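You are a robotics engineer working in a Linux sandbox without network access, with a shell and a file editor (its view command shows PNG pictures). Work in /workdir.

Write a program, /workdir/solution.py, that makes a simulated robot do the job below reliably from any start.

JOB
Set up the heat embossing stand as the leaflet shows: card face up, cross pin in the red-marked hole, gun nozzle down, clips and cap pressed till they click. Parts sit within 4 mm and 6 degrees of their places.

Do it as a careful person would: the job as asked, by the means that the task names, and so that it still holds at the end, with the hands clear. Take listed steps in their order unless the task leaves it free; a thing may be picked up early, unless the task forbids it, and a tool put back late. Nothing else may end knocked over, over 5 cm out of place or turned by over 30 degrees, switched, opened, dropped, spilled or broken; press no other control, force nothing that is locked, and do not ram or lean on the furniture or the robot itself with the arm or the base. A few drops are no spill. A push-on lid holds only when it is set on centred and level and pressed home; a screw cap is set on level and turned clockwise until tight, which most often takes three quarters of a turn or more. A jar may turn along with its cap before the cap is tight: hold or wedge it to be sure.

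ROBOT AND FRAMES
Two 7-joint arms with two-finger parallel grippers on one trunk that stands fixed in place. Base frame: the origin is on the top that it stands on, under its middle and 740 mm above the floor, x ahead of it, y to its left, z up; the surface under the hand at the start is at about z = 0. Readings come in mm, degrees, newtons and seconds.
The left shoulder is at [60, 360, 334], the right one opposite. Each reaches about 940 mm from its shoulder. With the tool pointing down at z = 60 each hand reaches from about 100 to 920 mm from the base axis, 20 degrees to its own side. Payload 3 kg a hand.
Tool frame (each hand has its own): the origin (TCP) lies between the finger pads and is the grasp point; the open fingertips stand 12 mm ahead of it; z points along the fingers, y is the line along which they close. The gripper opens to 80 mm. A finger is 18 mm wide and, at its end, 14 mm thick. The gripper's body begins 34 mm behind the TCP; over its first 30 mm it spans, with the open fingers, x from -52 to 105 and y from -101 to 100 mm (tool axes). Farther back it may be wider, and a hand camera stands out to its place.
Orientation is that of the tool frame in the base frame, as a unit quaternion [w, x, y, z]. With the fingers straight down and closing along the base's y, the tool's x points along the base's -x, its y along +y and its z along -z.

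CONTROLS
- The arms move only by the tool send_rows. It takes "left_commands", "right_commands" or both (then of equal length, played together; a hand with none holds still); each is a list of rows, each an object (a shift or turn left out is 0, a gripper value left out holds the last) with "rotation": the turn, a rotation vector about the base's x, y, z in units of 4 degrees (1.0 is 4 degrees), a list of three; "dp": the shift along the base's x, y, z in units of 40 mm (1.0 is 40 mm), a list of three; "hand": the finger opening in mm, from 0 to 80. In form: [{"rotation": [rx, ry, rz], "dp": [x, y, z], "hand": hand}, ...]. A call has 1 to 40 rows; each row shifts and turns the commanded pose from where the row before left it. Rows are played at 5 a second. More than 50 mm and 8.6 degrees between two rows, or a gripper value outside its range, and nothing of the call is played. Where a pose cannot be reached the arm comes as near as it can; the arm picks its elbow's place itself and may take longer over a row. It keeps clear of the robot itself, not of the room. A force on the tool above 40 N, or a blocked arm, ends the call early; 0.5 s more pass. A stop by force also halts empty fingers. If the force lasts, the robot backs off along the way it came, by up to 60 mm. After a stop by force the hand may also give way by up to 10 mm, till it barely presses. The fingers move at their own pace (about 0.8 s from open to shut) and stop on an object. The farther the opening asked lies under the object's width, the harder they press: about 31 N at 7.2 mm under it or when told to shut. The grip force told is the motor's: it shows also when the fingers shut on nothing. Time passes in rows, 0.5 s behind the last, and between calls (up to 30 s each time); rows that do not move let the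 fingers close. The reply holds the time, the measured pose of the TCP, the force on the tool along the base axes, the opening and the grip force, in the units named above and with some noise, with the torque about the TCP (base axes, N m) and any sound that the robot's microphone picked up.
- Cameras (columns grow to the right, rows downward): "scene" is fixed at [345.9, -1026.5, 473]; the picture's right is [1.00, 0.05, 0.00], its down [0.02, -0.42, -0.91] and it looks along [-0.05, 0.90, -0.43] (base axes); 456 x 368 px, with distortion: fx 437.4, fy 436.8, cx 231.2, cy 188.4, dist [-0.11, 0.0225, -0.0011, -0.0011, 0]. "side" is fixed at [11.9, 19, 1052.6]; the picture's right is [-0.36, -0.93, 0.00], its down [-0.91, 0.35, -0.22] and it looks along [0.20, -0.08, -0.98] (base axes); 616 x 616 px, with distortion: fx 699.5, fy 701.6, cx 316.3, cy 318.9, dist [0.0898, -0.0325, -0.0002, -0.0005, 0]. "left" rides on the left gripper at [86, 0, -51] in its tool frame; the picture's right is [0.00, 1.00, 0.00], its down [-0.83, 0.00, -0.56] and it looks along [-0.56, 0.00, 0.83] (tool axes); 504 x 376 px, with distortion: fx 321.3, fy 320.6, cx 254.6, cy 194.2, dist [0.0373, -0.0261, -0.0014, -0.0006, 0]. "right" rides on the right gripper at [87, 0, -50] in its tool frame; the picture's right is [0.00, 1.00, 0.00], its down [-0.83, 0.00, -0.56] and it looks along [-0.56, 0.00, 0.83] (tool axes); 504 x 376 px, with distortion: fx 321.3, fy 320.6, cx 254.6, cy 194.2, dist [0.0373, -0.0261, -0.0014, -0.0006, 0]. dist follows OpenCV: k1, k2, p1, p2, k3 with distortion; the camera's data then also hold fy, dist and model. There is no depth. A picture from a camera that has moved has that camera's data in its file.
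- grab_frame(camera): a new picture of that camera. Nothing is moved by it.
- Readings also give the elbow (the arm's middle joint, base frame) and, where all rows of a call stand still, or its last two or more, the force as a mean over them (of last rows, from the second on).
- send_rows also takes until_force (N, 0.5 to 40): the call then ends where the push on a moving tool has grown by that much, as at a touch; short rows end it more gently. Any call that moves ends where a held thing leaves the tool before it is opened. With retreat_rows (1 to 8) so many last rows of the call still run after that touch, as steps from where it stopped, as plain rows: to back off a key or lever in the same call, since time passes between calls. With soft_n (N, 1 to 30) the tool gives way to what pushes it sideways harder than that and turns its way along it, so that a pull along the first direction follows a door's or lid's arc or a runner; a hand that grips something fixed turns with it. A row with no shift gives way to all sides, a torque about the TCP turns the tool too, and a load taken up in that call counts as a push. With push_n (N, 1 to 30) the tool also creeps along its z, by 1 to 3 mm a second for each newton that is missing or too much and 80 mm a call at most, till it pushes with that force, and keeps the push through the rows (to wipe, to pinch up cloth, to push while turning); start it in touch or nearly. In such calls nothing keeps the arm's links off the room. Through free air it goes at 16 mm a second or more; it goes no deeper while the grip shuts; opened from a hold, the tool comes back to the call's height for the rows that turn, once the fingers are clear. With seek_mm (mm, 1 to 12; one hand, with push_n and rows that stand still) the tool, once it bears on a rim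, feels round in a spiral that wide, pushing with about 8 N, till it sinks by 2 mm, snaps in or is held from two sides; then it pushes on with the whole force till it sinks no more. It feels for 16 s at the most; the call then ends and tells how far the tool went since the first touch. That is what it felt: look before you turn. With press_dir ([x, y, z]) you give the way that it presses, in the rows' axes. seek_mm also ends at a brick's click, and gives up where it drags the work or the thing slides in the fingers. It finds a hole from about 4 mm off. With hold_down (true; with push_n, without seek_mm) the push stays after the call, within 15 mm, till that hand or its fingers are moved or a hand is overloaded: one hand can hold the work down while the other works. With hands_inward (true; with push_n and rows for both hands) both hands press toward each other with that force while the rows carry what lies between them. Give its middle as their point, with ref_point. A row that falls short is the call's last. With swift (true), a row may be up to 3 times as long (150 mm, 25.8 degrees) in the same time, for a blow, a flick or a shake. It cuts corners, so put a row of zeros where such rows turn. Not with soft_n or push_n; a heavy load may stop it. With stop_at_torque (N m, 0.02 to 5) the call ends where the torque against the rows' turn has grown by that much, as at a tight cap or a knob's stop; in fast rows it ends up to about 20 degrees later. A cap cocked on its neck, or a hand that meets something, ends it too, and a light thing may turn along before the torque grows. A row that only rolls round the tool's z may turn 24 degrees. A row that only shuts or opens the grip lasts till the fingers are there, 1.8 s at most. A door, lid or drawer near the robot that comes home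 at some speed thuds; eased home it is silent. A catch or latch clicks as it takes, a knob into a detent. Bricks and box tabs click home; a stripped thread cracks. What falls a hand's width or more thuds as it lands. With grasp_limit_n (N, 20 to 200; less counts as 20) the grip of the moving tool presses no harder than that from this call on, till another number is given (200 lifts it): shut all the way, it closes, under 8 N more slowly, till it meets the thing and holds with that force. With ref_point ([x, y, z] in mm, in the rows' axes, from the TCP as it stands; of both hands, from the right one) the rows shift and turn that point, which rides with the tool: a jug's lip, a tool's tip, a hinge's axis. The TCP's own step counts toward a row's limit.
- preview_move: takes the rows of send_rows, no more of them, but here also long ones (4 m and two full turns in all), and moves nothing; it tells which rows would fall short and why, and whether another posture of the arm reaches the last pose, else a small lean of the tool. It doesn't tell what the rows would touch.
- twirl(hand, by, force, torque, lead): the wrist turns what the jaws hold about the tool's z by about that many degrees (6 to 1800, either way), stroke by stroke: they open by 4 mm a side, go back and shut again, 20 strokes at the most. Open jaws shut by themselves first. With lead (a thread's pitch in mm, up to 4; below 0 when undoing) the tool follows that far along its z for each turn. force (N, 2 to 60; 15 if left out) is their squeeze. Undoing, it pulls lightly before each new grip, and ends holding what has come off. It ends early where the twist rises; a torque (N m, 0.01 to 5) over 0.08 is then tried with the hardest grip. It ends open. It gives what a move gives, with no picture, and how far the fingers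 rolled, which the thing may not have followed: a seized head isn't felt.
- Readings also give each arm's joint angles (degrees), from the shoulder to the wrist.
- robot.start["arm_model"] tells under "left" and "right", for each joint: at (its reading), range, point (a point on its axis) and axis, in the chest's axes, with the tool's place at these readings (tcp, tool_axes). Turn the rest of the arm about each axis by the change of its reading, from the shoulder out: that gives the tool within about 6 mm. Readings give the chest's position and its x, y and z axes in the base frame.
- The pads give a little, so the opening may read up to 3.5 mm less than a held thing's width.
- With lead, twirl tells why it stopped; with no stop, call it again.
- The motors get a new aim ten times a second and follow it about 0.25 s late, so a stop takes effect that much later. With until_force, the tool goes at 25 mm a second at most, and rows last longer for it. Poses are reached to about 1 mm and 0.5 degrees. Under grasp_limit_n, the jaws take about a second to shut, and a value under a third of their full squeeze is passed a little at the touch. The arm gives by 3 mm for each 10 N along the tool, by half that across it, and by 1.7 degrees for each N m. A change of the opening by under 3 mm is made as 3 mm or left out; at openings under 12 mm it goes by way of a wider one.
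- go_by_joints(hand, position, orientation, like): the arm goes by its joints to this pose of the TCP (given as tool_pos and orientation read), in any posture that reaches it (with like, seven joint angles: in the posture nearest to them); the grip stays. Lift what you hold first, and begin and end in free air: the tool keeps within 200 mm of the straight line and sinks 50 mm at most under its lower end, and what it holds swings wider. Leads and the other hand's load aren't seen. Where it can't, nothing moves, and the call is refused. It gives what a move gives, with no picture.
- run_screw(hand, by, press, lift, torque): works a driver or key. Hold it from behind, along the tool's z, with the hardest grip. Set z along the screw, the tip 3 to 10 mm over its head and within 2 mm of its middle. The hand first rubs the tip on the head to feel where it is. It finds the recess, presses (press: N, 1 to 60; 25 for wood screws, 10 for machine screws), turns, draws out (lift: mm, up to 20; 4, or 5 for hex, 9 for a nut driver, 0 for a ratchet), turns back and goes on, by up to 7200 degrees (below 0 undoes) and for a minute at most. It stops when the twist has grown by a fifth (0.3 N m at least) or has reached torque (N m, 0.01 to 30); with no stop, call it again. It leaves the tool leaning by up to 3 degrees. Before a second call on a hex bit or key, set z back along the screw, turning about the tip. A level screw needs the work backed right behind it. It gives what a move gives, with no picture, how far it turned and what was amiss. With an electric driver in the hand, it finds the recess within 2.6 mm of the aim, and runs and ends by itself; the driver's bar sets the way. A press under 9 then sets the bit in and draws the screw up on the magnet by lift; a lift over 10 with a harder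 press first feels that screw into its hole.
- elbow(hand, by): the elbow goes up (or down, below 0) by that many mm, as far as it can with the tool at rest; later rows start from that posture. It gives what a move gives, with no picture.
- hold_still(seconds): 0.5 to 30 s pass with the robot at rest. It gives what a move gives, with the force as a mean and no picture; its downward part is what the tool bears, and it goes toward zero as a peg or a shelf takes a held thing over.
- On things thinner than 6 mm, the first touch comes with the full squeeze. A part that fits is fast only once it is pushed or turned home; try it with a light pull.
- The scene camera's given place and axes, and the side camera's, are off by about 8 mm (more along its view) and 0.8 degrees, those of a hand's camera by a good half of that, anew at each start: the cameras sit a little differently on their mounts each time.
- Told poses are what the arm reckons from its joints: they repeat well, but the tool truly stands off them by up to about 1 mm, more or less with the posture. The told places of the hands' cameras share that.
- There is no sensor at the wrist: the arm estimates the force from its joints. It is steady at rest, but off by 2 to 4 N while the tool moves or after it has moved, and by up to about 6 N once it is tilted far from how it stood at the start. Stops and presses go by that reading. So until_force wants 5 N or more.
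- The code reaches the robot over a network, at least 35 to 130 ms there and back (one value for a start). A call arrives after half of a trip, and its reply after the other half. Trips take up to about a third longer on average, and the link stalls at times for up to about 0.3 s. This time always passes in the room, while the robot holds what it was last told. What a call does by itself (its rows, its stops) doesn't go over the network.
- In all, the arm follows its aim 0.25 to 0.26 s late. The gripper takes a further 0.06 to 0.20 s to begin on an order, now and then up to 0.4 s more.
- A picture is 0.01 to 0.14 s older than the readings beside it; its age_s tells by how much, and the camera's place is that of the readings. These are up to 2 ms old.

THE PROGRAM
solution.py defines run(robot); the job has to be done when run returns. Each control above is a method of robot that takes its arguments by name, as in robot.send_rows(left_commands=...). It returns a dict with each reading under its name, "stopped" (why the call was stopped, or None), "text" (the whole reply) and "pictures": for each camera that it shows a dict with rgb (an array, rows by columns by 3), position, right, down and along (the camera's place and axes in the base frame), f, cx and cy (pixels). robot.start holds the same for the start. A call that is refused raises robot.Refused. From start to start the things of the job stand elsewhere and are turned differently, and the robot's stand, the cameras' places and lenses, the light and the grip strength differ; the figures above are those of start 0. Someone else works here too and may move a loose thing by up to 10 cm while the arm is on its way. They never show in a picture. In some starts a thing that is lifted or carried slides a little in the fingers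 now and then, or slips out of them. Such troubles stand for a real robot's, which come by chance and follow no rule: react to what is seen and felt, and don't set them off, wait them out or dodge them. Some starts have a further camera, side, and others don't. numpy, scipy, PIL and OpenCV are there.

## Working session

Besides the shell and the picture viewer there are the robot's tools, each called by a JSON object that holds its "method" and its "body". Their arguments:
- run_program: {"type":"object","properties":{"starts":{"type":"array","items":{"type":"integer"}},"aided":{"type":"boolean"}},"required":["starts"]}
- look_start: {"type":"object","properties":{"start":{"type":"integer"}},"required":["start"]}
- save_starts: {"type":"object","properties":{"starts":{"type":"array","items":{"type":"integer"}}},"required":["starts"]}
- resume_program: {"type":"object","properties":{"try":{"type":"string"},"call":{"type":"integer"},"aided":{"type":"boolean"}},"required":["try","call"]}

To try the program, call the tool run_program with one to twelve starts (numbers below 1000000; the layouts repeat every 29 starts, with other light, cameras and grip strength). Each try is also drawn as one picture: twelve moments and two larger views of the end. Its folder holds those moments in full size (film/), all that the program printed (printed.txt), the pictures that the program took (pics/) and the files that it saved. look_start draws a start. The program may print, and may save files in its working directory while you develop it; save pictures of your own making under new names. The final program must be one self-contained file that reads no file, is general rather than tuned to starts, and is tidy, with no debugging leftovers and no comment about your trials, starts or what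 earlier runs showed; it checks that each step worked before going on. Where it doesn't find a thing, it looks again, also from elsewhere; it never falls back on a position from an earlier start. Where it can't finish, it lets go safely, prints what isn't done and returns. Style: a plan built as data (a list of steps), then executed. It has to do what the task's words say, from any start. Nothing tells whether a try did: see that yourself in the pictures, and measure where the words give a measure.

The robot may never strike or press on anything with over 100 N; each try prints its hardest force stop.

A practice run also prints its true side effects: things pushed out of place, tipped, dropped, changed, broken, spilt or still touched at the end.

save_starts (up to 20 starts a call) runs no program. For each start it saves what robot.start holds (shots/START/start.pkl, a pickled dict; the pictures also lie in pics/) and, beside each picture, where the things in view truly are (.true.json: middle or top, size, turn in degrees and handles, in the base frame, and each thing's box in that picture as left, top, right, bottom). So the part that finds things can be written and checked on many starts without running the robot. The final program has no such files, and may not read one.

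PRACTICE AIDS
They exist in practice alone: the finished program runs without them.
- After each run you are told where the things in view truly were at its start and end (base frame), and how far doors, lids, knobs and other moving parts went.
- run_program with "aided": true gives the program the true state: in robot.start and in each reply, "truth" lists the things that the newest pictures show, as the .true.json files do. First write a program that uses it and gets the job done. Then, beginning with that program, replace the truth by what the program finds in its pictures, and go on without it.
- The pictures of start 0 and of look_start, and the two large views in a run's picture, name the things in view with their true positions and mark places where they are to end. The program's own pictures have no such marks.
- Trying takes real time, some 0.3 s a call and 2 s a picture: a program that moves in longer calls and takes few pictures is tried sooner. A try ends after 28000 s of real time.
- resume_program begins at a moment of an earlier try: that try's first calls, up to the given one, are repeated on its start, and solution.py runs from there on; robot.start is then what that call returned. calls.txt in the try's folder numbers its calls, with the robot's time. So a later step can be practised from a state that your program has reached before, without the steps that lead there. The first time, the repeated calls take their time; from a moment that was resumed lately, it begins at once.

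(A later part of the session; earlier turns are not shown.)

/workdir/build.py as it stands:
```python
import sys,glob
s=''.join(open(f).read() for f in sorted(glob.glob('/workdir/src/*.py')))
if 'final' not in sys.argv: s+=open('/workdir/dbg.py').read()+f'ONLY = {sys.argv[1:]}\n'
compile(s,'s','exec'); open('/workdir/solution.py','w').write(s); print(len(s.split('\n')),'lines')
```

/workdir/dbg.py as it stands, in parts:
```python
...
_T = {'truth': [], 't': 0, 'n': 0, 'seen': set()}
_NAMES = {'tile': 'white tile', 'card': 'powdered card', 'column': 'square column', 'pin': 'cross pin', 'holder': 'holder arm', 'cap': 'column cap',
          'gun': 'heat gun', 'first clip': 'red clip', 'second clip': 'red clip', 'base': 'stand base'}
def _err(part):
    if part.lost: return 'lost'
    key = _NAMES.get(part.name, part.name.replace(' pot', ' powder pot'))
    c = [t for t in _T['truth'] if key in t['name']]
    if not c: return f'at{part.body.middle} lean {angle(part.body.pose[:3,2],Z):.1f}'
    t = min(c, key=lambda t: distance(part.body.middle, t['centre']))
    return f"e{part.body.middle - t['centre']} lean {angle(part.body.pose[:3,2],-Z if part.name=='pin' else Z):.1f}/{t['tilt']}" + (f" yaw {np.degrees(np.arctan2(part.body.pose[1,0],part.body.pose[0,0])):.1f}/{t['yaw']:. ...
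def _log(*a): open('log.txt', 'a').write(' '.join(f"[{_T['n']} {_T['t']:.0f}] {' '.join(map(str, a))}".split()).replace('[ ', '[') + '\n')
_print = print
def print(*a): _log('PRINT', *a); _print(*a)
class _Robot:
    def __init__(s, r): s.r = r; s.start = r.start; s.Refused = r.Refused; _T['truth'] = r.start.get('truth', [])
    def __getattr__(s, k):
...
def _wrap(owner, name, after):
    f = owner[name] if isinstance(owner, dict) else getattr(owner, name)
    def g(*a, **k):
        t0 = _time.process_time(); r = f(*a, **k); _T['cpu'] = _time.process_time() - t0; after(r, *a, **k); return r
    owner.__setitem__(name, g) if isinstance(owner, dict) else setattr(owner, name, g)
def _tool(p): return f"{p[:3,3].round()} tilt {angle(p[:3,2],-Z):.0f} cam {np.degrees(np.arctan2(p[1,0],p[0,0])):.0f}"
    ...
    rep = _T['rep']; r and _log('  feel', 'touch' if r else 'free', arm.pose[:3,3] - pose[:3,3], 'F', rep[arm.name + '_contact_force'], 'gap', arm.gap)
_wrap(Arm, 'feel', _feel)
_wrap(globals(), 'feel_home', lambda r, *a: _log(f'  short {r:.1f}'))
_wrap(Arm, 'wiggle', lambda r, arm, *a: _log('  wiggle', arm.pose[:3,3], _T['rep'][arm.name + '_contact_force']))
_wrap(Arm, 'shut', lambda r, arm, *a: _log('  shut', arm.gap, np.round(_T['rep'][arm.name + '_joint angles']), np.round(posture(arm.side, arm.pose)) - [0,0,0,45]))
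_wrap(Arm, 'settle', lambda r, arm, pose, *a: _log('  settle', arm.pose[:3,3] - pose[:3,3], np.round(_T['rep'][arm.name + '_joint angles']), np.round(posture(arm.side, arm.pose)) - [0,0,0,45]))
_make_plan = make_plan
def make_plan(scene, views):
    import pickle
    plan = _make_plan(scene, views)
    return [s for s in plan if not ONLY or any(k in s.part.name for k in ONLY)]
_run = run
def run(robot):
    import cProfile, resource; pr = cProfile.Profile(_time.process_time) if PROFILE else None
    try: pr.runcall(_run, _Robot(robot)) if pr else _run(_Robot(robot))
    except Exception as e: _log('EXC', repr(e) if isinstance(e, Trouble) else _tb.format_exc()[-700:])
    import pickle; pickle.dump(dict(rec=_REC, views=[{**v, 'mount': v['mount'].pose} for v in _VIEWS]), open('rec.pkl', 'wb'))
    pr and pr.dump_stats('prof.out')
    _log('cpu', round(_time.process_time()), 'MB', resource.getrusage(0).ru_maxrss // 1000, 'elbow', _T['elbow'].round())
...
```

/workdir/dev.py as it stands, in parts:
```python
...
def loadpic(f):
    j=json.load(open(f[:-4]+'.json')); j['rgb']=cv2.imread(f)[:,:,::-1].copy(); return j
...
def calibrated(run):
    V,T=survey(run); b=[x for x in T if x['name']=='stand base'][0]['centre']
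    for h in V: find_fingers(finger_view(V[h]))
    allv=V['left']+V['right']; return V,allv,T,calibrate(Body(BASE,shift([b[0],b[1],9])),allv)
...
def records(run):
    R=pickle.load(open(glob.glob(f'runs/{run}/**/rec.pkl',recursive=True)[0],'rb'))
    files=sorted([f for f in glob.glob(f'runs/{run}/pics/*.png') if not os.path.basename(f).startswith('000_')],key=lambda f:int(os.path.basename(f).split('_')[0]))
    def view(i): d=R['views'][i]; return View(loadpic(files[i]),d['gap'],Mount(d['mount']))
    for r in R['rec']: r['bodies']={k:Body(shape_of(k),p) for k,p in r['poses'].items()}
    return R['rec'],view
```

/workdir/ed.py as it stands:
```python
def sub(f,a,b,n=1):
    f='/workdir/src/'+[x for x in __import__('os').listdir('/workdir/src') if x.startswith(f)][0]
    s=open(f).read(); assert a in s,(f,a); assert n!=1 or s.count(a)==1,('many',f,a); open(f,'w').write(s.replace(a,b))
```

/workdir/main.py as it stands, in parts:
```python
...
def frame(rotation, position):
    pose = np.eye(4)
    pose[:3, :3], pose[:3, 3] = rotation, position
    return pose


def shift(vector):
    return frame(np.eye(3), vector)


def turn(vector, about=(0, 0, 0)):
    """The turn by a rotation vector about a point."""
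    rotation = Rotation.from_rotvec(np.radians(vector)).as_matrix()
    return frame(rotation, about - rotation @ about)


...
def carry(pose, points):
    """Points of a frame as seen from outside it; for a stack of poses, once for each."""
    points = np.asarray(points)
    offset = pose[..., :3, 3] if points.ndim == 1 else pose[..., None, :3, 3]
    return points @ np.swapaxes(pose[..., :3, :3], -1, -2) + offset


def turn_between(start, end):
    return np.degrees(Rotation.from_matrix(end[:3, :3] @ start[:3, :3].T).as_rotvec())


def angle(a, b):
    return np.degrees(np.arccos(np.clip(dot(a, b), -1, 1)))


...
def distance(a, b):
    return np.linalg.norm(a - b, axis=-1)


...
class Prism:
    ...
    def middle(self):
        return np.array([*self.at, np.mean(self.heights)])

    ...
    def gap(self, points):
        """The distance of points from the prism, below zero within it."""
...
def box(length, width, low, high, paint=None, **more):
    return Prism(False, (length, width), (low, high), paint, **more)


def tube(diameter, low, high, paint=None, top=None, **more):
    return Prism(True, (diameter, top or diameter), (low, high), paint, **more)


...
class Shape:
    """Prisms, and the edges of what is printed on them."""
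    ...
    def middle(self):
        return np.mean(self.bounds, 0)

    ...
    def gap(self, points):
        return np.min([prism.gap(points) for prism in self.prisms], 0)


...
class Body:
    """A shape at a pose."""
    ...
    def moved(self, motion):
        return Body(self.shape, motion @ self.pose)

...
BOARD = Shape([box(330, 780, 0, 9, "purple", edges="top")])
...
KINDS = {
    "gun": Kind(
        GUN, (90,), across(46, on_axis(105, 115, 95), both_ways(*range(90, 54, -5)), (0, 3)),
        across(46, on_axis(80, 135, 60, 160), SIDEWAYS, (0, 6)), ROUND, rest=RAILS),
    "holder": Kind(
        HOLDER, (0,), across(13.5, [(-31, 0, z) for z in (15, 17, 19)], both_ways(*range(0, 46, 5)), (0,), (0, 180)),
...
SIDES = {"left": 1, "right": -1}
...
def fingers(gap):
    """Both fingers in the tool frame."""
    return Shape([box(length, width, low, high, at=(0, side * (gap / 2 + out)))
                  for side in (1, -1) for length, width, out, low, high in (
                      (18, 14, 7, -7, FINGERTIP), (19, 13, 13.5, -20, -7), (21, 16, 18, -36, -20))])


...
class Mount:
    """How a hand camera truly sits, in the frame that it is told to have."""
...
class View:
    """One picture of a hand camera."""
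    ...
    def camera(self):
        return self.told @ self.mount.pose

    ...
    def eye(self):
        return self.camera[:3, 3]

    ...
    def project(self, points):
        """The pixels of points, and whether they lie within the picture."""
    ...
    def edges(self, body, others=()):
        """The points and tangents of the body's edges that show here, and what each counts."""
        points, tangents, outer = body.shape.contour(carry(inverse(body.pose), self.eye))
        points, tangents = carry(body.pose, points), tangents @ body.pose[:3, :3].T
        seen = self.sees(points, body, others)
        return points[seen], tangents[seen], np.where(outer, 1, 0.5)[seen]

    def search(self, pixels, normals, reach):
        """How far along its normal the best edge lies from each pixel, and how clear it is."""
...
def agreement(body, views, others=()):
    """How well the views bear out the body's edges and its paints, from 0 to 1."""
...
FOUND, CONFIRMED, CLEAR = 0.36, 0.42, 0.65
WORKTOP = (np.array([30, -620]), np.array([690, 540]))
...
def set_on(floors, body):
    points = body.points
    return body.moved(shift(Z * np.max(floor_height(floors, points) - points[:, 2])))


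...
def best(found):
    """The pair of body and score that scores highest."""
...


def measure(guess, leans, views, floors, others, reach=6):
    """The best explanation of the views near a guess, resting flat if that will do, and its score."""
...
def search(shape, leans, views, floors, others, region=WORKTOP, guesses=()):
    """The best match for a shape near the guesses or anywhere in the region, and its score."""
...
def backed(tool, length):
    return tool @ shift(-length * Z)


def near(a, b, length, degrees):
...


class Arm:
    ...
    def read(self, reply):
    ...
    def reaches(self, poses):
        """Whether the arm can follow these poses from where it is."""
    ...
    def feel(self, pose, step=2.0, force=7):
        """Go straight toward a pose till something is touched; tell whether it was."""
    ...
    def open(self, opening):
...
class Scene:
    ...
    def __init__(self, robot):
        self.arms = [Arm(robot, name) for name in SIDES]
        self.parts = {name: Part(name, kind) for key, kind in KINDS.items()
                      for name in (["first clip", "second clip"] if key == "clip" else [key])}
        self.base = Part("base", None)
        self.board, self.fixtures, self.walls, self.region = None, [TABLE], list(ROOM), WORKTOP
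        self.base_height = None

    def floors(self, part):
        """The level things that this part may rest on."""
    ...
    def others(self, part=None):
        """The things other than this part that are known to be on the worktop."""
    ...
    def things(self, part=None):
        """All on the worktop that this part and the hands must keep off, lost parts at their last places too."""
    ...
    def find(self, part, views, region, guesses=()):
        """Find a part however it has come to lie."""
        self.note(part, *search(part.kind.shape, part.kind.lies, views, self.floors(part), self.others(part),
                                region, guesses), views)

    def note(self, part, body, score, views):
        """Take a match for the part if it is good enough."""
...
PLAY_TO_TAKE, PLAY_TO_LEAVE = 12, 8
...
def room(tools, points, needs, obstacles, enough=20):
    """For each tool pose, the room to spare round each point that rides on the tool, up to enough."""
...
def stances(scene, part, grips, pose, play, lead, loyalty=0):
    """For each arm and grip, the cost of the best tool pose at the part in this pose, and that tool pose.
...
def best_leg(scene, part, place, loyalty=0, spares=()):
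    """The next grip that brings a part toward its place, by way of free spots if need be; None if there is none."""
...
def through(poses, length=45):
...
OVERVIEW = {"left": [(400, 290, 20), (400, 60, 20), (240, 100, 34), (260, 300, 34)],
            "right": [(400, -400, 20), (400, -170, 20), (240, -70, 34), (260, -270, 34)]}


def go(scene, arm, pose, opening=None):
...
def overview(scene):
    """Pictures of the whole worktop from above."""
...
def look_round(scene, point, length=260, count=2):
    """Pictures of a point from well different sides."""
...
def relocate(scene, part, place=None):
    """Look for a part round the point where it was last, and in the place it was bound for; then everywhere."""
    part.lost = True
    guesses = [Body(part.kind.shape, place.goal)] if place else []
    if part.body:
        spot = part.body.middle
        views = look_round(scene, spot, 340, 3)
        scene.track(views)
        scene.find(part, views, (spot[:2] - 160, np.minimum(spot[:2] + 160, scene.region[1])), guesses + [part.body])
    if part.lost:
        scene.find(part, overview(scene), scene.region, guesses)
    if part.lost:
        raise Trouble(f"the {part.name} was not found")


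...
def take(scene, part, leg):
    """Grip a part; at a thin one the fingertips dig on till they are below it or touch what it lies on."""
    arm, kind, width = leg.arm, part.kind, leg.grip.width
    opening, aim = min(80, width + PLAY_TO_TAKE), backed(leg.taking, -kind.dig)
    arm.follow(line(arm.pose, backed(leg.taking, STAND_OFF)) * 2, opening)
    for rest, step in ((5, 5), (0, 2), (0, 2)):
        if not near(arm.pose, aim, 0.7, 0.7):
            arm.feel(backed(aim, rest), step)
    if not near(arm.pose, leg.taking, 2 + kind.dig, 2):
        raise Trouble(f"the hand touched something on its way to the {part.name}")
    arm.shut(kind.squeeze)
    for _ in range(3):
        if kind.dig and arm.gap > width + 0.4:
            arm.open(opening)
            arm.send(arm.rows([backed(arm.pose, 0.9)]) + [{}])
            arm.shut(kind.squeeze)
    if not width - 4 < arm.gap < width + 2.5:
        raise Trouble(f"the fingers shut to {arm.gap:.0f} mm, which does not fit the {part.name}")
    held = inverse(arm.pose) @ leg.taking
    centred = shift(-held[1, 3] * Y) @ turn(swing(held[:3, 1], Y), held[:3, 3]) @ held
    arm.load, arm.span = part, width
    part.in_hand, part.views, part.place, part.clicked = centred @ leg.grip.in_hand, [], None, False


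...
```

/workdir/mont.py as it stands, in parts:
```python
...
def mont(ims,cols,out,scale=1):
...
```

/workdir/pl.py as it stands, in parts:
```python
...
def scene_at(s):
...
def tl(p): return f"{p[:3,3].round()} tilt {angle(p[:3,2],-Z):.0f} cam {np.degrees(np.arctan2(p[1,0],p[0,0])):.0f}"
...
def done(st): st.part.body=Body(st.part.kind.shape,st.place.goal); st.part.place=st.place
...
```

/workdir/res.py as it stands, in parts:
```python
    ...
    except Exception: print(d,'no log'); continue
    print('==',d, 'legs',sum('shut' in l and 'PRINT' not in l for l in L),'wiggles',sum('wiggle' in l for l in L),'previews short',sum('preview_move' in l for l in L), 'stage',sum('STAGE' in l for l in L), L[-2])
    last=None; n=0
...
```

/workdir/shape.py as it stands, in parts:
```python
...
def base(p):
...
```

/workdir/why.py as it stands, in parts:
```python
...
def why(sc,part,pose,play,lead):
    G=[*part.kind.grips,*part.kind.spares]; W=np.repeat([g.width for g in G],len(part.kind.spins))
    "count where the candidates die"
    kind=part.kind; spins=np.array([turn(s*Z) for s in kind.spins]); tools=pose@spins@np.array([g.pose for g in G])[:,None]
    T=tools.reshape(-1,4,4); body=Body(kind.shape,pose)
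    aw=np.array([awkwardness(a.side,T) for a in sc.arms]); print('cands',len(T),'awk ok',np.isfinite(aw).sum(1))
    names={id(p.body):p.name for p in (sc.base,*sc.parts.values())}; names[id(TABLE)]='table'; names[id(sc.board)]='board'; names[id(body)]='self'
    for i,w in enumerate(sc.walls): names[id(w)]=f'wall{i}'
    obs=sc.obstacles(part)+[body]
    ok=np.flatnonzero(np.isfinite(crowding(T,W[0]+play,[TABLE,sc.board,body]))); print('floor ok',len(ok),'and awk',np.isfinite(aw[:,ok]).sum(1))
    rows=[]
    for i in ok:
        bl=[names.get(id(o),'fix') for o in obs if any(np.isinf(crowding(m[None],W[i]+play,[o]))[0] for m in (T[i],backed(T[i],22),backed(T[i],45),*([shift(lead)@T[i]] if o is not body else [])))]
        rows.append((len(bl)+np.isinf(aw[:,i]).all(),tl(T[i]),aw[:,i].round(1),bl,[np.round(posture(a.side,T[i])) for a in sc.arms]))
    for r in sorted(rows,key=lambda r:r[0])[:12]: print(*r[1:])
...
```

View /workdir/v/s.png

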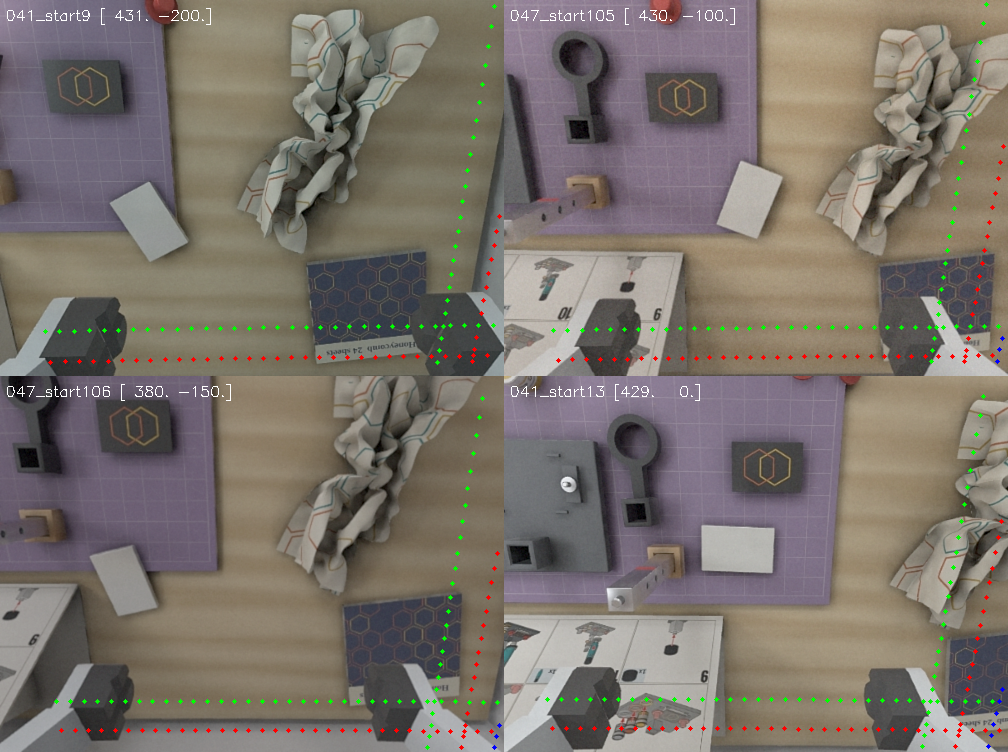

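```bash
cd /workdir; python3 - <<'E'
from ed import sub
sub('a','''    rotation = Rotation.from_rotvec(np.radians(vector)).as_matrix()
''','''    rotation = cv2.Rodrigues(np.radians(vector))[0]
''')
sub('a','''    def skin(self, step):
        """Points all over the surface."""
''','''    @cached_property
    def corners(self):
        return self.middle + self.half * list(itertools.product((1, -1), repeat=3))

    def skin(self, step):
        """Points all over the surface."""
''')
sub('b','''TABLE, *ROOM = [Body(Shape([prism]), np.eye(4)) for prism in (
    box(3000, 3000, -500, 0), box(1000, 3000, 0, 1000, at=(1245, 0)), box(3000, 1000, 0, 1000, at=(0, 1095)),
    tube(108, 0, 52), box(164, 62, 0, 102, at=(-9, 0)), box(122, 52, 0, 1000, at=(-50, 0)),
''','''TABLE, *WALLS = [Body(Shape([prism]), np.eye(4)) for prism in (
    box(3000, 3000, -500, 0), box(1000, 3000, 0, 1000, at=(1245, 0)), box(3000, 1000, 0, 1000, at=(0, 1095)))]
TRUNK = [Body(Shape([prism]), np.eye(4)) for prism in (
    tube(108, 0, 52), box(164, 62, 0, 102, at=(-9, 0)), box(122, 52, 0, 1000, at=(-50, 0)),
''')
sub('b','''    tips = np.vstack([prism.skin(7) for prism in fingers(gap).prisms])
''','''    tips = np.vstack([points for prism in fingers(gap).prisms for points in (prism.skin(7), prism.corners)])
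''')
sub('b','''FINGERTIP = 12
''','''FINGERTIP = 12
FOREARM = np.array([145, 110, 80, 60])
''')
sub('e','''class Arm:
    """One arm with its hand and camera."""

    def __init__(self, robot, name):
        self.robot, self.name, self.side = robot, name, SIDES[name]
''','''class Linkage:
    """The joints of an arm, as the robot describes them."""

    def __init__(self, start, name):
        self.model = {key: np.array(value, float) for key, value in start["arm_model"][name].items()}
        self.chest = frame(np.transpose(start["chest axes"]), start["chest position"])

    def stand(self, joints):
        """The axis of each joint, a point on each axis, and the tool's pose."""
        model, pose, axes, points = self.model, self.chest, [], []
        for axis, point, change in zip(model["axis"], model["point"], joints - model["at"]):
            axes.append(pose[:3, :3] @ axis)
            points.append(carry(pose, point))
            pose = pose @ turn(change * axis, point)
        return np.array(axes), np.array(points), pose @ frame(model["tool_axes"].T, model["tcp"])

    def forearm(self, joints, poses):
        """Points from elbow to wrist at each pose of a path, which the arm follows by the least turning.

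        None if a joint would pass its range or whip round: there is no telling where the elbow goes then.
        """
        low, high = self.model["range"].T
        track = []
        for pose in poses:
            before = joints
            for _ in range(3):
                axes, points, tool = self.stand(joints)
                rates = np.c_[np.radians(np.cross(axes, tool[:3, 3] - points)), axes].T
                joints = joints + np.linalg.pinv(rates) @ np.r_[pose[:3, 3] - tool[:3, 3], turn_between(tool, pose)]
            if np.abs(joints - before).max() > 28 or np.maximum(low - joints, joints - high).max() > 6:
                return None
            track.append(np.linspace(points[3], points[4], len(FOREARM)))
        return np.array(track)


class Arm:
    """One arm with its hand and camera."""

    def __init__(self, robot, name):
        self.robot, self.name, self.side, self.linkage = robot, name, SIDES[name], Linkage(robot.start, name)
''')
sub('e','''    def reaches(self, poses):
        """Whether the arm can follow these poses from where it is."""
        rows = self.rows(poses[::-len(poses) // 39][::-1])
''','''    def reaches(self, poses, obstacles):
        """Whether the arm can follow these poses from where it is, with its forearm clear of the obstacles."""
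        track = self.linkage.forearm(self.joints, [self.pose] + poses)
        if track is None:
            return False
        spare = np.min([body.gap(track.reshape(-1, 3)) for body in obstacles], 0).reshape(len(track), -1) - FOREARM
        if (spare < np.minimum(spare[0] - 10, 0)).any():
            return False
        rows = self.rows(poses[::-len(poses) // 39][::-1])
''')
sub('f','self.walls, self.region = None, [TABLE], list(ROOM), WORKTOP','self.walls, self.region = None, [TABLE], list(WALLS), WORKTOP')
sub('f','''    def obstacles(self, part=None):
        return self.walls + self.things(part)
''','''    def surroundings(self, part=None):
        return self.walls + self.things(part)

    def obstacles(self, part=None):
        return TRUNK + self.surroundings(part)
''')
sub('g','room(probes, points, needs, scene.walls).min() >= least','room(probes, points, needs, TRUNK + scene.walls).min() >= least')
sub('h','        if arm.reaches(path):','        if arm.reaches(path, scene.surroundings(arm.load)):')
sub('h','''        path = next(filter(arm.reaches, (path + way + through([way[-1], *ends]) for way in ways)), None)
''','''        longer = (path + way + through([way[-1], *ends]) for way in ways)
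        path = next((each for each in longer if arm.reaches(each, scene.surroundings(part))), None)
''')
sub('d','''def measure_held(''','''def measure_widely(guess, leans, views, floors, others):
    """Measure a body; while the match is not clear, also from guesses that are shifted or tipped to each side."""
    found = [measure(guess, leans, views, floors, others, 5)]
    for side in (X, -X, Y, -Y):
        for motion in (shift(14 * side), turn(18 * side, guess.middle)) if best(found)[1] < CLEAR else ():
            body, score = measure(set_on(floors, guess.moved(motion)), leans, views, floors, others, 5)
            found.append((body, 0.88 * score))
    return best(found)


def measure_held(''')
sub('d','''                found.append((body, score))
    return best(found)
''','''                found.append((body, score))
    if FOUND / 2 < best(found)[1] < CLEAR:
        found.append(measure_widely(best(found)[0], leans, views, floors, others))
    return best(found)
''')
sub('f','body, _ = measure(part.body, part.kind.lies, views, self.floors(part), others, 5)','body, _ = measure_widely(part.body, part.kind.lies, views, self.floors(part), others)')
E
grep -n "ROOM" src/*.py *.py | grep -v "^main\|^solution\|^final" | head; cat > t24.py <<'E'
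from dev import *
"refine with the wide measure on recorded cases"
NAMES = {'tile': 'white tile', 'card': 'powdered card', 'column': 'square column', 'pin': 'cross pin', 'holder': 'holder arm', 'cap': 'column cap','gun': 'heat gun', 'first clip': 'red clip', 'second clip': 'red clip'}
def err(name,b,T):
    t=min([t for t in T if NAMES.get(name,name.replace(' pot',' powder pot')) in t['name']],key=lambda t:distance(b.middle,t['centre']))
    return (b.middle-t['centre']).round(1), round(angle(b.pose[:3,2],-Z if name=='pin' else Z)-t['tilt'])
for run in sys.argv[1:]:
    rec,view=records(run); V,allv,T,base=calibrated(run)
    for r in rec:
        if r['tag']!='refine' or r['name'] not in r['bodies']: continue
        v=view(r['view']); B=r['bodies']; b=B[r['name']]; oth=[x for k,x in B.items() if k!=r['name']]
        sc=agreement(b,[v],oth)
        if sc>CLEAR: continue
        board=set_on([],Body(BOARD,shift([base.middle[0]-45,base.middle[1],0]))); kind=KINDS['clip' if 'clip' in r['name'] else r['name']]
        views=[view(i) for i in range(12)]+[v]
        t=time.time(); n,s=measure_widely(b,kind.lies,views,[board,B['base']],oth)
        print(run,r['n'],r['name'],*err(r['name'],b,r['truth']),'%.2f ->'%sc,*err(r['name'],n,r['truth']),'%.2f %.2f %.1fs'%(agreement(n,[v],oth),s,time.time()-t),flush=True)
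E
python3 t24.py 047_start107 047_start112 047_start111 047_start103 047_start110 047_start104
```

```text
src/g_planning.py:6:HEADROOM = 14
src/g_planning.py:208:            if room(across, points, needs, things).min() < HEADROOM:
src/g_planning.py:211:            if (room(probes, points, needs, things).min() >= HEADROOM
mc.py:21:                    if o is not p and not o.place and near_[o.name]<120 and best_leg(sc.without([o]),p,st.place): how='ROOM by '+o.name; break
p1.py:10:sub('b', '''ROOM = [Body(Shape([prism]), np.eye(4)) for prism in (
p1.py:14:'''TABLE, *ROOM = [Body(Shape([prism]), np.eye(4)) for prism in (
p1.py:54:''', '''        self.board, self.fixtures, self.walls, self.region = None, [TABLE], list(ROOM), WORKTOP
p1.py:57:sub('f', '''        return ROOM + self.fixtures + self.others(part)''', '''        return self.walls + self.fixtures + self.others(part)''')
p1.py:106:sub('g', '''    things = scene.others(part) + scene.fixtures[1:] + ROOM[1:]
p1.py:143:            if room(across, points, needs, things).min() < HEADROOM:
047_start107 113 first clip [-1.2  0.  -0. ] 0 0.45 -> [-1.2  0.   0. ] 0 0.45 0.82 0.3s
047_start107 208 copper pot [-4.9 -0.2 -0.6] -18 0.40 -> [-1.4 -0.2  0.1] 0 0.85 0.57 3.6s
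047_start112 109 first clip [-0.3  0.2 -0. ] 0 0.54 -> [-0.3  0.2 -0. ] 0 0.53 0.83 0.4s
047_start112 136 second clip [-0.6  0.1 -0. ] 0 0.49 -> [-0.6  0.1 -0. ] 0 0.50 0.81 0.6s
047_start112 173 gold pot [17.6 -1.1  8.6] 0 0.04 -> [-1.2  1.  -0.2] 0 0.65 0.64 6.9s
047_start112 242 copper pot [-1.1  0.3 -0.2] 0 0.63 -> [-1.1  0.3 -0.2] 0 0.63 0.67 0.7s
047_start112 265 silver pot [-1.4  0.4 -0.2] 0 0.64 -> [-1.4  0.4 -0.2] 0 0.64 0.68 0.6s
047_start112 293 column [-0.4  0.6 -0.2] 0 0.58 -> [-0.4  0.6 -0.2] 0 0.58 0.54 3.6s
047_start112 320 pin [-0.5 -0.1 -0. ] -1 0.61 -> [-0.5 -0.1 -0. ] -1 0.61 0.77 0.6s
047_start112 397 cap [-0.4 -1.1 -0. ] 0 0.62 -> [-0.4 -1.1 -0. ] 0 0.62 0.86 0.4s
047_start111 109 first clip [ 1.2 -0.3 -0. ] 0 0.39 -> [ 1.2 -0.3 -0. ] 0 0.39 0.79 0.4s
047_start111 332 silver pot [ 0.5  0.1 -0.2] 0 0.55 -> [ 0.5  0.1 -0.2] 0 0.55 0.72 0.5s
047_start111 382 pin [ 0.3  0.2 -0. ] -1 0.59 -> [ 0.3  0.2 -0. ] -1 0.59 0.80 0.6s
047_start111 433 holder [-0.3  0.7 -0. ] 0 0.38 -> [-0.3  0.7  0. ] 0 0.38 0.73 0.7s
047_start111 458 cap [1.5 0.5 0.3] 1 0.53 -> [1.5 0.5 0.3] 1 0.54 0.76 0.5s
047_start111 487 gun [ 0.5  0.4 -0. ] 0 0.63 -> [ 0.5  0.4 -0. ] 0 0.63 0.87 0.6s
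047_start103 110 first clip [-0.5  0.2 -0. ] 0 0.44 -> [-0.5  0.2 -0. ] 0 0.42 0.79 0.5s
047_start103 139 second clip [ 0.6 -0.5 -0. ] 0 0.57 -> [ 0.6 -0.5 -0. ] 0 0.57 0.80 0.4s
047_start103 252 column [-0.   0.6 -0.2] 0 0.57 -> [-0.   0.6 -0.2] 0 0.57 0.53 3.7s
047_start103 280 pin [ 0.4 -0.1 -0. ] -1 0.62 -> [ 0.4 -0.1 -0. ] -1 0.62 0.75 0.6s
047_start103 336 holder [-1.2 -0.  -0. ] 0 0.51 -> [-1.2 -0.  -0. ] 0 0.51 0.80 0.6s
047_start103 388 cap [ 0.6 -0.5 -0. ] 0 0.53 -> [-0.2 -0.2 -0. ] 0 0.36 0.74 0.5s
047_start110 62 tile [-0.8 -0.2  0.1] 0 0.39 -> [-0.8 -0.2  0.1] 0 0.40 0.76 0.8s
047_start110 137 second clip [-1.   0.1 -0. ] 0 0.41 -> [-1.   0.1 -0. ] 0 0.41 0.79 0.4s
047_start110 241 column [-0.9  0.7 -0.2] 0 0.58 -> [-0.9  0.7 -0.2] 0 0.58 0.59 3.6s
047_start110 267 pin [-0.1  0.8 -0. ] -1 0.62 -> [-0.1  0.8 -0. ] -1 0.62 0.70 0.6s
047_start110 354 cap [-1.   0.4 -0. ] 0 0.40 -> [-1.   0.4 -0. ] 0 0.40 0.80 0.3s
047_start104 118 first clip [ 0.1  0.9 -0. ] 0 0.46 -> [ 0.1  0.9 -0. ] 0 0.46 0.83 0.3s
047_start104 147 second clip [-0.1  1.2 -0. ] 0 0.40 -> [-0.1  1.2  0. ] 0 0.39 0.77 0.5s
047_start104 178 gold pot [ 0.7  0.6 -0.2] 0 0.54 -> [ 0.7  0.6 -0.2] 0 0.54 0.73 0.6s
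047_start104 200 copper pot [ 0.7  0.7 -0.2] 0 0.58 -> [ 0.7  0.7 -0.2] 0 0.58 0.71 0.5s
047_start104 256 silver pot [-0.   0.2 -0.2] 0 0.53 -> [-0.   0.2 -0.2] 0 0.53 0.74 0.5s
047_start104 369 pin [ 1.8  0.5 -0. ] -1 0.44 -> [ 1.8  0.5 -0. ] -1 0.44 0.64 3.6s
047_start104 475 gun [-0.2  0.8 -0. ] 0 0.61 -> [-0.2  0.8 -0. ] 0 0.61 0.81 0.5s
```

```bash
cd /workdir; ls scenes | tr '\n' ' '; sed -i "s/for i,w in enumerate(sc.walls): names\[id(w)\]=f'wall{i}'/for i,w in enumerate(sc.walls+TRUNK): names[id(w)]=f'wall{i}'/" why.py; cat > t25.py <<'E'
from why import *
rec,view=records('047_start107'); r=[r for r in rec if r['tag']=='confirm'][-1]
sc,plan=scene_at(20)
for k,b in r['bodies'].items(): (sc.base if k=='base' else sc.parts[k]).body=b
p=sc.parts['copper pot']; print(p.body.middle,p.body.pose[:3,2])
why(sc,p,p.body.pose,PLAY_TO_TAKE,20*Z)
ims=[]
for r in [r for r in rec if r['tag']=='confirm'][-2:]:
  for i in (r['view'],r['view']-1):
    v=view(i); im=(255*(v.image[:,:,::-1]/255.)**.7).astype(np.uint8).copy()
    for b in TRUNK[:3]:
        P=v.edges(b)[0]
        if len(P):
            for q in v.project(P)[0]: cv2.circle(im,tuple(q.astype(int)),2,(0,255,0),-1)
    ims.append(im)
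mont(ims[:2],2,'v/s.png',1.2)
E
python3 t25.py; cat mc.py
```

```text
0.pkl 1.pkl 10.pkl 11.pkl 12.pkl 13.pkl 14.pkl 15.pkl 16.pkl 17.pkl 18.pkl 19.pkl 2.pkl 20.pkl 21.pkl 22.pkl 23.pkl 24.pkl 25.pkl 26.pkl 27.pkl 28.pkl 3.pkl 4.pkl 5.pkl 6.pkl 7.pkl 8.pkl 9.pkl [ 50.36 -46.79  17.47] [-0.96 -0.28  0.04]
cands 3780 awk ok [1946 1695]
floor ok 152 and awk [125  92]
[ 55. -45.  17.] tilt 14 cam -164 [1.7 3. ] ['wall3', 'wall4'] [array([328.,  23.,   6., 130.]), array([267.,  21.,  10.,  98.])]
[ 55. -45.  17.] tilt 14 cam 16 [1.1 2.9] ['wall3', 'wall4'] [array([328.,  23.,   6., -50.]), array([267.,  21.,  10., -82.])]
[ 55. -45.  17.] tilt 26 cam -164 [1.2 1.9] ['wall3', 'wall4'] [array([331.,  42.,  16., 112.]), array([291.,  33.,  25.,  84.])]
[ 55. -45.  17.] tilt 26 cam 16 [0.9 1.9] ['wall3', 'wall4'] [array([331.,  42.,  16., -68.]), array([291.,  33.,  25., -96.])]
[ 55. -45.  17.] tilt 38 cam -164 [1.  1.1] ['wall3', 'wall4'] [array([342.,  58.,  31.,  95.]), array([321.,  39.,  40.,  74.])]
[ 55. -45.  17.] tilt 50 cam -164 [1.  0.8] ['wall3', 'wall4'] [array([359.,  68.,  47.,  81.]), array([355.,  43.,  54.,  66.])]
[ 57. -46.  23.] tilt 18 cam -161 [0.9 inf] ['wall3', 'wall4'] [array([358.,  22.,  22., 132.]), array([242.,  33.,   1.,  87.])]
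[ 56. -45.  23.] tilt 14 cam -164 [1.7 3. ] ['wall3', 'wall4'] [array([325.,  23.,   7., 130.]), array([265.,  21.,  11.,  98.])]
[ 56. -45.  23.] tilt 14 cam 16 [1.1 2.9] ['wall3', 'wall4'] [array([325.,  23.,   7., -50.]), array([265.,  21.,  11., -82.])]
[ 56. -44.  23.] tilt 18 cam 14 [2.7 1.6] ['wall3', 'wall4'] [array([300.,  25.,  -9., -51.]), array([296.,  13.,  23., -74.])]
[ 57. -46.  23.] tilt 18 cam 19 [0.3 inf] ['wall3', 'wall4'] [array([358.,  22.,  22., -48.]), array([242.,  33.,   1., -93.])]
[ 58. -46.  23.] tilt 28 cam -159 [0.8 2.6] ['wall3', 'wall4'] [array([358.,  37.,  28., 117.]), array([268.,  43.,  20.,  72.])]
from pl import *
"Monte Carlo of moved and dropped parts"
rng=np.random.default_rng(int(sys.argv[1]))
for s in map(int,sys.argv[2:]):
    sc,plan=scene_at(s)
    for st in plan:
        p=st.part; b0=p.body
        for mode in ('drop','drop','drop') if any(k in p.name for k in os.environ.get('P','').split(',')) else ():
            for _ in range(50):
                lean=rng.choice(p.kind.lies) if mode=='drop' else min(p.kind.leans,key=lambda l:abs(l-angle(b0.pose[:3,2],Z)))
                if p.name=='column': lean=90
                c=b0.middle+turn(rng.uniform(0,360)*Z)[:3,0]*rng.uniform(30,100) if mode=='moved' else b0.middle+rng.uniform(0,1)*(st.place.goal[:3,3]-b0.middle)+rng.normal(0,15,3)
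                b=set_on(sc.floors(p),Body(b0.shape,shift(c)@turn(rng.uniform(0,360)*Z)@turn(lean*Y)@shift(-b0.shape.middle)))
                if min(o.gap(b.points).min() for o in sc.obstacles(p) if o not in (TABLE,sc.board))>-0.01 and abs(b.points[:,2].min()-floor_height(sc.floors(p),b.middle[None])[0])<1: break
            else: continue
            p.body=b; t0=time.time(); n=legs(sc,st); how=f'{time.time()-t0:.0f}s'
            if n<1:
                p.body=b; near_={o.name:o.body.gap(b.points).min() for o in (sc.base,*sc.parts.values()) if o is not p}
                how=' '.join(f'{k}{"*" if k!="base" and sc.parts[k].place else ""}:{v:.0f}' for k,v in near_.items() if v<60)
                for o in sc.parts.values():
                    if o is not p and not o.place and near_[o.name]<120 and best_leg(sc.without([o]),p,st.place): how='ROOM by '+o.name; break
                pickle.dump(b.pose,open(f'/tmp/mc_{s}_{p.name[:3]}.pkl','wb'))
            print(s,p.name.replace(' ','_'),mode,lean,n,(b.middle).round(),(b.middle-sc.base.body.middle)[:2].round(),how,flush=True)
        p.body=b0; done(st)
```

View /workdir/v/s.png

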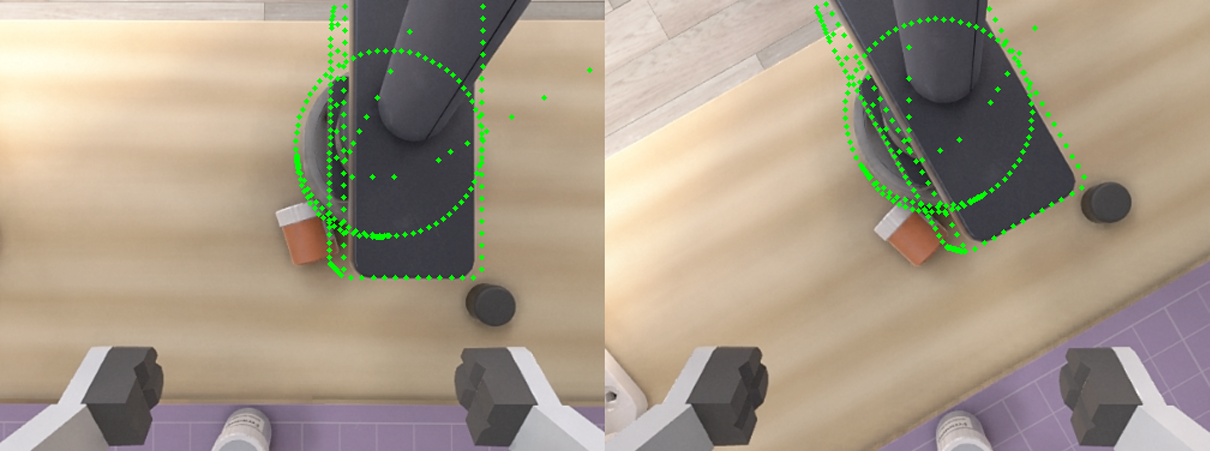

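```bash
cd /workdir; cat > t26.py <<'E'
from dev import *
ims=[]
for s in (20,5,13,100):
    v=View(loadpic(f'shots/{s}/pics/000_scene.png'),0,Mount())
    P=np.array([[x,-31,z] for x in (-90,0,73) for z in (0,25,50,75,100)],float); p,ok=v.project(P)
    c=p.mean(0); lo=np.maximum(c-45,0).astype(int); S=7
    im=(255*(v.image[lo[1]:lo[1]+90,lo[0]:lo[0]+90,::-1]/255.)**.6).astype(np.uint8); im=cv2.resize(im,None,fx=S,fy=S,interpolation=cv2.INTER_CUBIC)
    for q in p: cv2.circle(im,tuple(((q-lo+.5)*S).astype(int)),3,(0,255,0),-1)
    ims.append(im)
mont(ims[:3],3,'v/s.png',.7)
E
python3 t26.py
```

```text
(no output)
```

View /workdir/v/s.png

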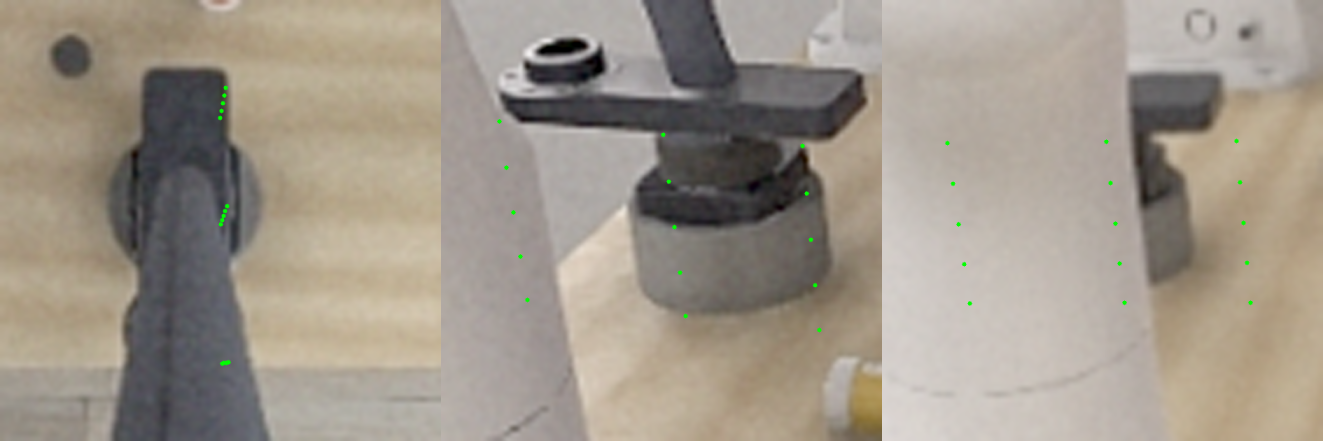

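```bash
cd /workdir; python3 - <<'E'
from ed import sub
sub('b','tube(108, 0, 52), box(164, 62, 0, 102, at=(-9, 0)), box(122, 52, 0, 1000, at=(-50, 0)),','tube(108, 0, 76), box(164, 62, 76, 102, at=(-9, 0)), box(122, 52, 102, 1000, at=(-50, 0)),')
E
cat >> t25.py <<'E'
st=[s for s in plan if s.part is p][0]
l=best_leg(sc,p,st.place); print(l and (l.arm.name,tl(l.taking),tl(l.leaving)))
E
python3 t25.py | cut -c1-120; cat > mc2.py <<'E'
from pl import *
"where can a rolled part not be gripped? map"
rng=np.random.default_rng(0); s=int(sys.argv[1]); sc,plan=scene_at(s)
for st in plan:
    if sys.argv[2] in st.part.name: break
    done(st)
p=st.part; b0=p.body; lean=float(sys.argv[3]); ys=range(-560,561,40)
print('     '+''.join(f'{y//10:4d}' for y in ys))
for x in range(-100,700,40):
    o=''
    for y in ys:
        k=n=0
        for yaw in (10,70,130)[:1 if lean==0 else 3]:
            b=set_on(sc.floors(p),Body(b0.shape,shift([x,y,0])@turn(yaw*Z)@turn(lean*Y)@shift(-b0.shape.middle)))
            if min(o_.gap(b.points).min() for o_ in sc.obstacles(p) if o_ not in (TABLE,sc.board))<-0.01: continue
            p.body=b; n+=1
            k+=np.isfinite(stances(sc,p,[*p.kind.grips,*p.kind.spares],b.pose,PLAY_TO_TAKE,20*Z)[0].min())
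        o+='   #' if n==0 else '   .' if k==n else f'{n-k:4d}'
    print(f'{x:5d}'+o,flush=True)
E
timeout 560 python3 mc2.py 20 copper 88
```

```text
[ 50.36 -46.79  17.47] [-0.96 -0.28  0.04]
cands 3780 awk ok [1946 1695]
floor ok 152 and awk [125  92]
[ 55. -45.  17.] tilt 14 cam -164 [1.7 3. ] ['wall3', 'wall4'] [array([328.,  23.,   6., 130.]), array([267.,  21.,  10.
[ 55. -45.  17.] tilt 14 cam 16 [1.1 2.9] ['wall3', 'wall4'] [array([328.,  23.,   6., -50.]), array([267.,  21.,  10., 
[ 55. -45.  17.] tilt 26 cam -164 [1.2 1.9] ['wall3', 'wall4'] [array([331.,  42.,  16., 112.]), array([291.,  33.,  25.
[ 55. -45.  17.] tilt 26 cam 16 [0.9 1.9] ['wall3', 'wall4'] [array([331.,  42.,  16., -68.]), array([291.,  33.,  25., 
[ 55. -45.  17.] tilt 38 cam -164 [1.  1.1] ['wall3', 'wall4'] [array([342.,  58.,  31.,  95.]), array([321.,  39.,  40.
[ 55. -45.  17.] tilt 50 cam -164 [1.  0.8] ['wall3', 'wall4'] [array([359.,  68.,  47.,  81.]), array([355.,  43.,  54.
[ 57. -46.  23.] tilt 18 cam -161 [0.9 inf] ['wall3', 'wall4'] [array([358.,  22.,  22., 132.]), array([242.,  33.,   1.
[ 56. -45.  23.] tilt 14 cam -164 [1.7 3. ] ['wall3', 'wall4'] [array([325.,  23.,   7., 130.]), array([265.,  21.,  11.
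[ 56. -45.  23.] tilt 14 cam 16 [1.1 2.9] ['wall3', 'wall4'] [array([325.,  23.,   7., -50.]), array([265.,  21.,  11., 
[ 56. -44.  23.] tilt 18 cam 14 [2.7 1.6] ['wall3', 'wall4'] [array([300.,  25.,  -9., -51.]), array([296.,  13.,  23., 
[ 57. -46.  23.] tilt 18 cam 19 [0.3 inf] ['wall3', 'wall4'] [array([358.,  22.,  22., -48.]), array([242.,  33.,   1., 
[ 58. -46.  23.] tilt 28 cam -159 [0.8 2.6] ['wall3', 'wall4'] [array([358.,  37.,  28., 117.]), array([268.,  43.,  20.
None
      -56 -52 -48 -44 -40 -36 -32 -28 -24 -20 -16 -12  -8  -4   0   4   8  12  16  20  24  28  32  36  40  44  48  52  56
 -100   .   .   .   .   .   .   .   .   .   .   .   .   .   2   3   3   .   .   .   .   .   .   .   .   .   .   1   2   3
  -60   .   .   .   .   1   #   .   .   .   .   .   .   .   1   #   1   .   .   .   .   .   .   .   #   2   1   2   3   3
  -20   .   .   .   #   #   #   #   #   .   .   .   .   1   #   #   #   .   .   .   .   .   #   #   #   #   #   3   3   3
   20   .   .   2   #   #   #   #   #   .   .   .   .   .   #   #   #   .   .   .   .   1   #   #   #   #   #   2   3   3
   60   .   .   #   #   #   #   #   #   1   .   .   .   .   #   #   .   .   .   .   .   #   #   #   #   #   #   1   3   3
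  100   .   .   1   #   #   #   #   #   1   .   .   .   .   1   .   1   #   .   .   .   .   #   #   #   #   #   3   3   3
  140   .   .   .   #   #   #   #   #   .   .   .   .   .   .   .   .   .   .   .   .   .   #   #   #   #   #   3   3   3
  180   .   .   .   .   1   #   1   .   .   .   .   #   #   .   .   .   .   .   .   .   .   .   .   #   2   2   2   3   3
  220   .   .   .   .   .   .   .   .   .   .   .   .   #   .   .   .   .   .   .   .   .   .   .   .   .   1   1   2   3
  260   .   .   .   .   .   .   .   .   .   .   .   .   .   .   .   .   .   #   #   .   .   .   .   .   .   .   .   2   3
  300   .   .   .   .   .   .   .   .   .   .   .   .   .   .   .   .   .   #   #   .   #   #   .   .   .   .   .   1   2
  340   .   .   .   .   .   .   .   #   #   .   #   #   #   .   .   #   .   #   #   .   #   #   .   .   .   .   .   .   1
  380   .   .   .   .   .   .   .   .   #   .   #   #   #   .   .   .   #   #   #   .   .   .   .   .   .   .   .   .   1
  420   .   .   .   .   #   #   #   #   #   #   #   #   .   #   #   #   #   #   #   .   .   .   .   .   .   .   .   .   1
  460   .   .   .   .   #   #   #   #   #   #   .   #   .   .   #   .   .   #   #   .   .   .   .   .   .   .   .   .   1
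  500   .   .   .   .   .   .   .   .   1   1   1   1   1   1   1   1   2   2   2   .   .   .   .   .   .   .   .   .   1
  540   .   .   .   .   .   .   .   #   #   #   #   #   #   #   #   #   #   #   #   .   .   .   .   .   .   .   .   .   1
  580   .   .   .   .   .   .   .   #   #   #   #   #   #   #   #   #   #   #   #   .   .   .   .   .   .   .   .   .   1
  620   .   .   .   .   .   .   .   1   #   #   #   #   #   #   #   #   #   #   #   .   .   .   .   .   .   .   .   .   1
  660   .   .   .   .   .   1   2   3   3   3   3   3   3   3   3   3   3   3   3   3   2   .   .   .   .   .   .   1   2
```

```bash
cd /workdir; python3 - <<'E'
from ed import sub
sub('h','''    """Look for a part round the point where it was last, and in the place it was bound for; then everywhere."""
    part.lost = True
    guesses = [Body(part.kind.shape, place.goal)] if place else []
    if part.body:
        spot = part.body.middle
        views = look_round(scene, spot, 340, 3)
        scene.track(views)
        scene.find(part, views, (spot[:2] - 160, np.minimum(spot[:2] + 160, scene.region[1])), guesses + [part.body])
    if part.lost:
        scene.find(part, overview(scene), scene.region, guesses)
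    if part.lost:
''','''    """Look for a part round the point where it was last and on its way into its place; then everywhere."""
    def look_near(spot, guesses=()):
        views = look_round(scene, spot, 340, 3)
        scene.track(views)
        scene.find(part, views, (spot[:2] - 160, np.minimum(spot[:2] + 160, scene.region[1])), guesses)

    part.lost = True
    guesses = [Body(part.kind.shape, shift(-depth * place.direction) @ place.goal)
               for depth in range(0, place.travel, 14)] if place else []
    if part.body:
        look_near(part.body.middle, guesses + [part.body])
    if part.lost:
        scene.find(part, overview(scene), scene.region, guesses)
    for spot in NOOKS:
        if part.lost:
            look_near(spot)
    if part.lost:
''')
sub('h','''            "right": [(400, -400, 20), (400, -170, 20), (240, -70, 34), (260, -270, 34)]}
''','''            "right": [(400, -400, 20), (400, -170, 20), (240, -70, 34), (260, -270, 34)]}
NOOKS = np.array([(20, -150, 20), (20, 150, 20)])
''')
sub('f','''        self.note(part, *search(part.kind.shape, part.kind.lies, views, self.floors(part), self.others(part),
                                region, guesses), views)
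''','''        self.note(part, *search(part.kind.shape, part.kind.lies, views, self.floors(part), self.others(part) + TRUNK,
                                region, guesses), views)
''')
sub('h','''    for rest, step in ((5, 5), (0, 2), (0, 2)):
        if not near(arm.pose, aim, 0.7, 0.7):
            arm.feel(backed(aim, rest), step)
''','''    for rest, step in ((5, 5), (0, 2), (0, 2)):
        if not near(arm.pose, aim, 0.7, 0.7):
            arm.feel(backed(aim, rest), step)
''')
s=open('dbg.py').read()
s=s.replace('''_wrap(Arm, 'feel', _feel)''','''_wrap(Arm, 'feel', _feel)
def _fore(r, link, joints, poses):
    _T['track'] = r
    if r is None: _log('    forecast none', len(poses), np.round(joints), _tool(poses[-1]))
_wrap(Linkage, 'forearm', _fore)
def _reach(r, arm, poses, obstacles):
    t = _T['track']
    if t is not None:
        spare = np.min([b.gap(t.reshape(-1, 3)) for b in obstacles], 0).reshape(len(t), -1) - FOREARM
        if spare.min() < 0: _log('    forecast tight', r, spare.min(0), t[spare.min(1).argmin(), spare.min(0).argmin()], _tool(poses[-1]))
        _T['forecast'] = t[-1, 0]
_wrap(Arm, 'reaches', _reach)
_raise = Arm.raise_elbow
def _raising(arm):
    if distance(_T['forecast'], arm.elbow) > 25: _log('    forecast off', _T['forecast'], arm.elbow)
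    _raise(arm)
Arm.raise_elbow = _raising''')
open('dbg.py','w').write(s)
s=open('res.py').read()
s=s.replace("'stage',","'forecast',[sum('forecast '+k in l for l in L) for k in ('none','tight','off')],'stage',")
open('res.py','w').write(s)
E
python3 build.py
```

```text
2132 lines
```

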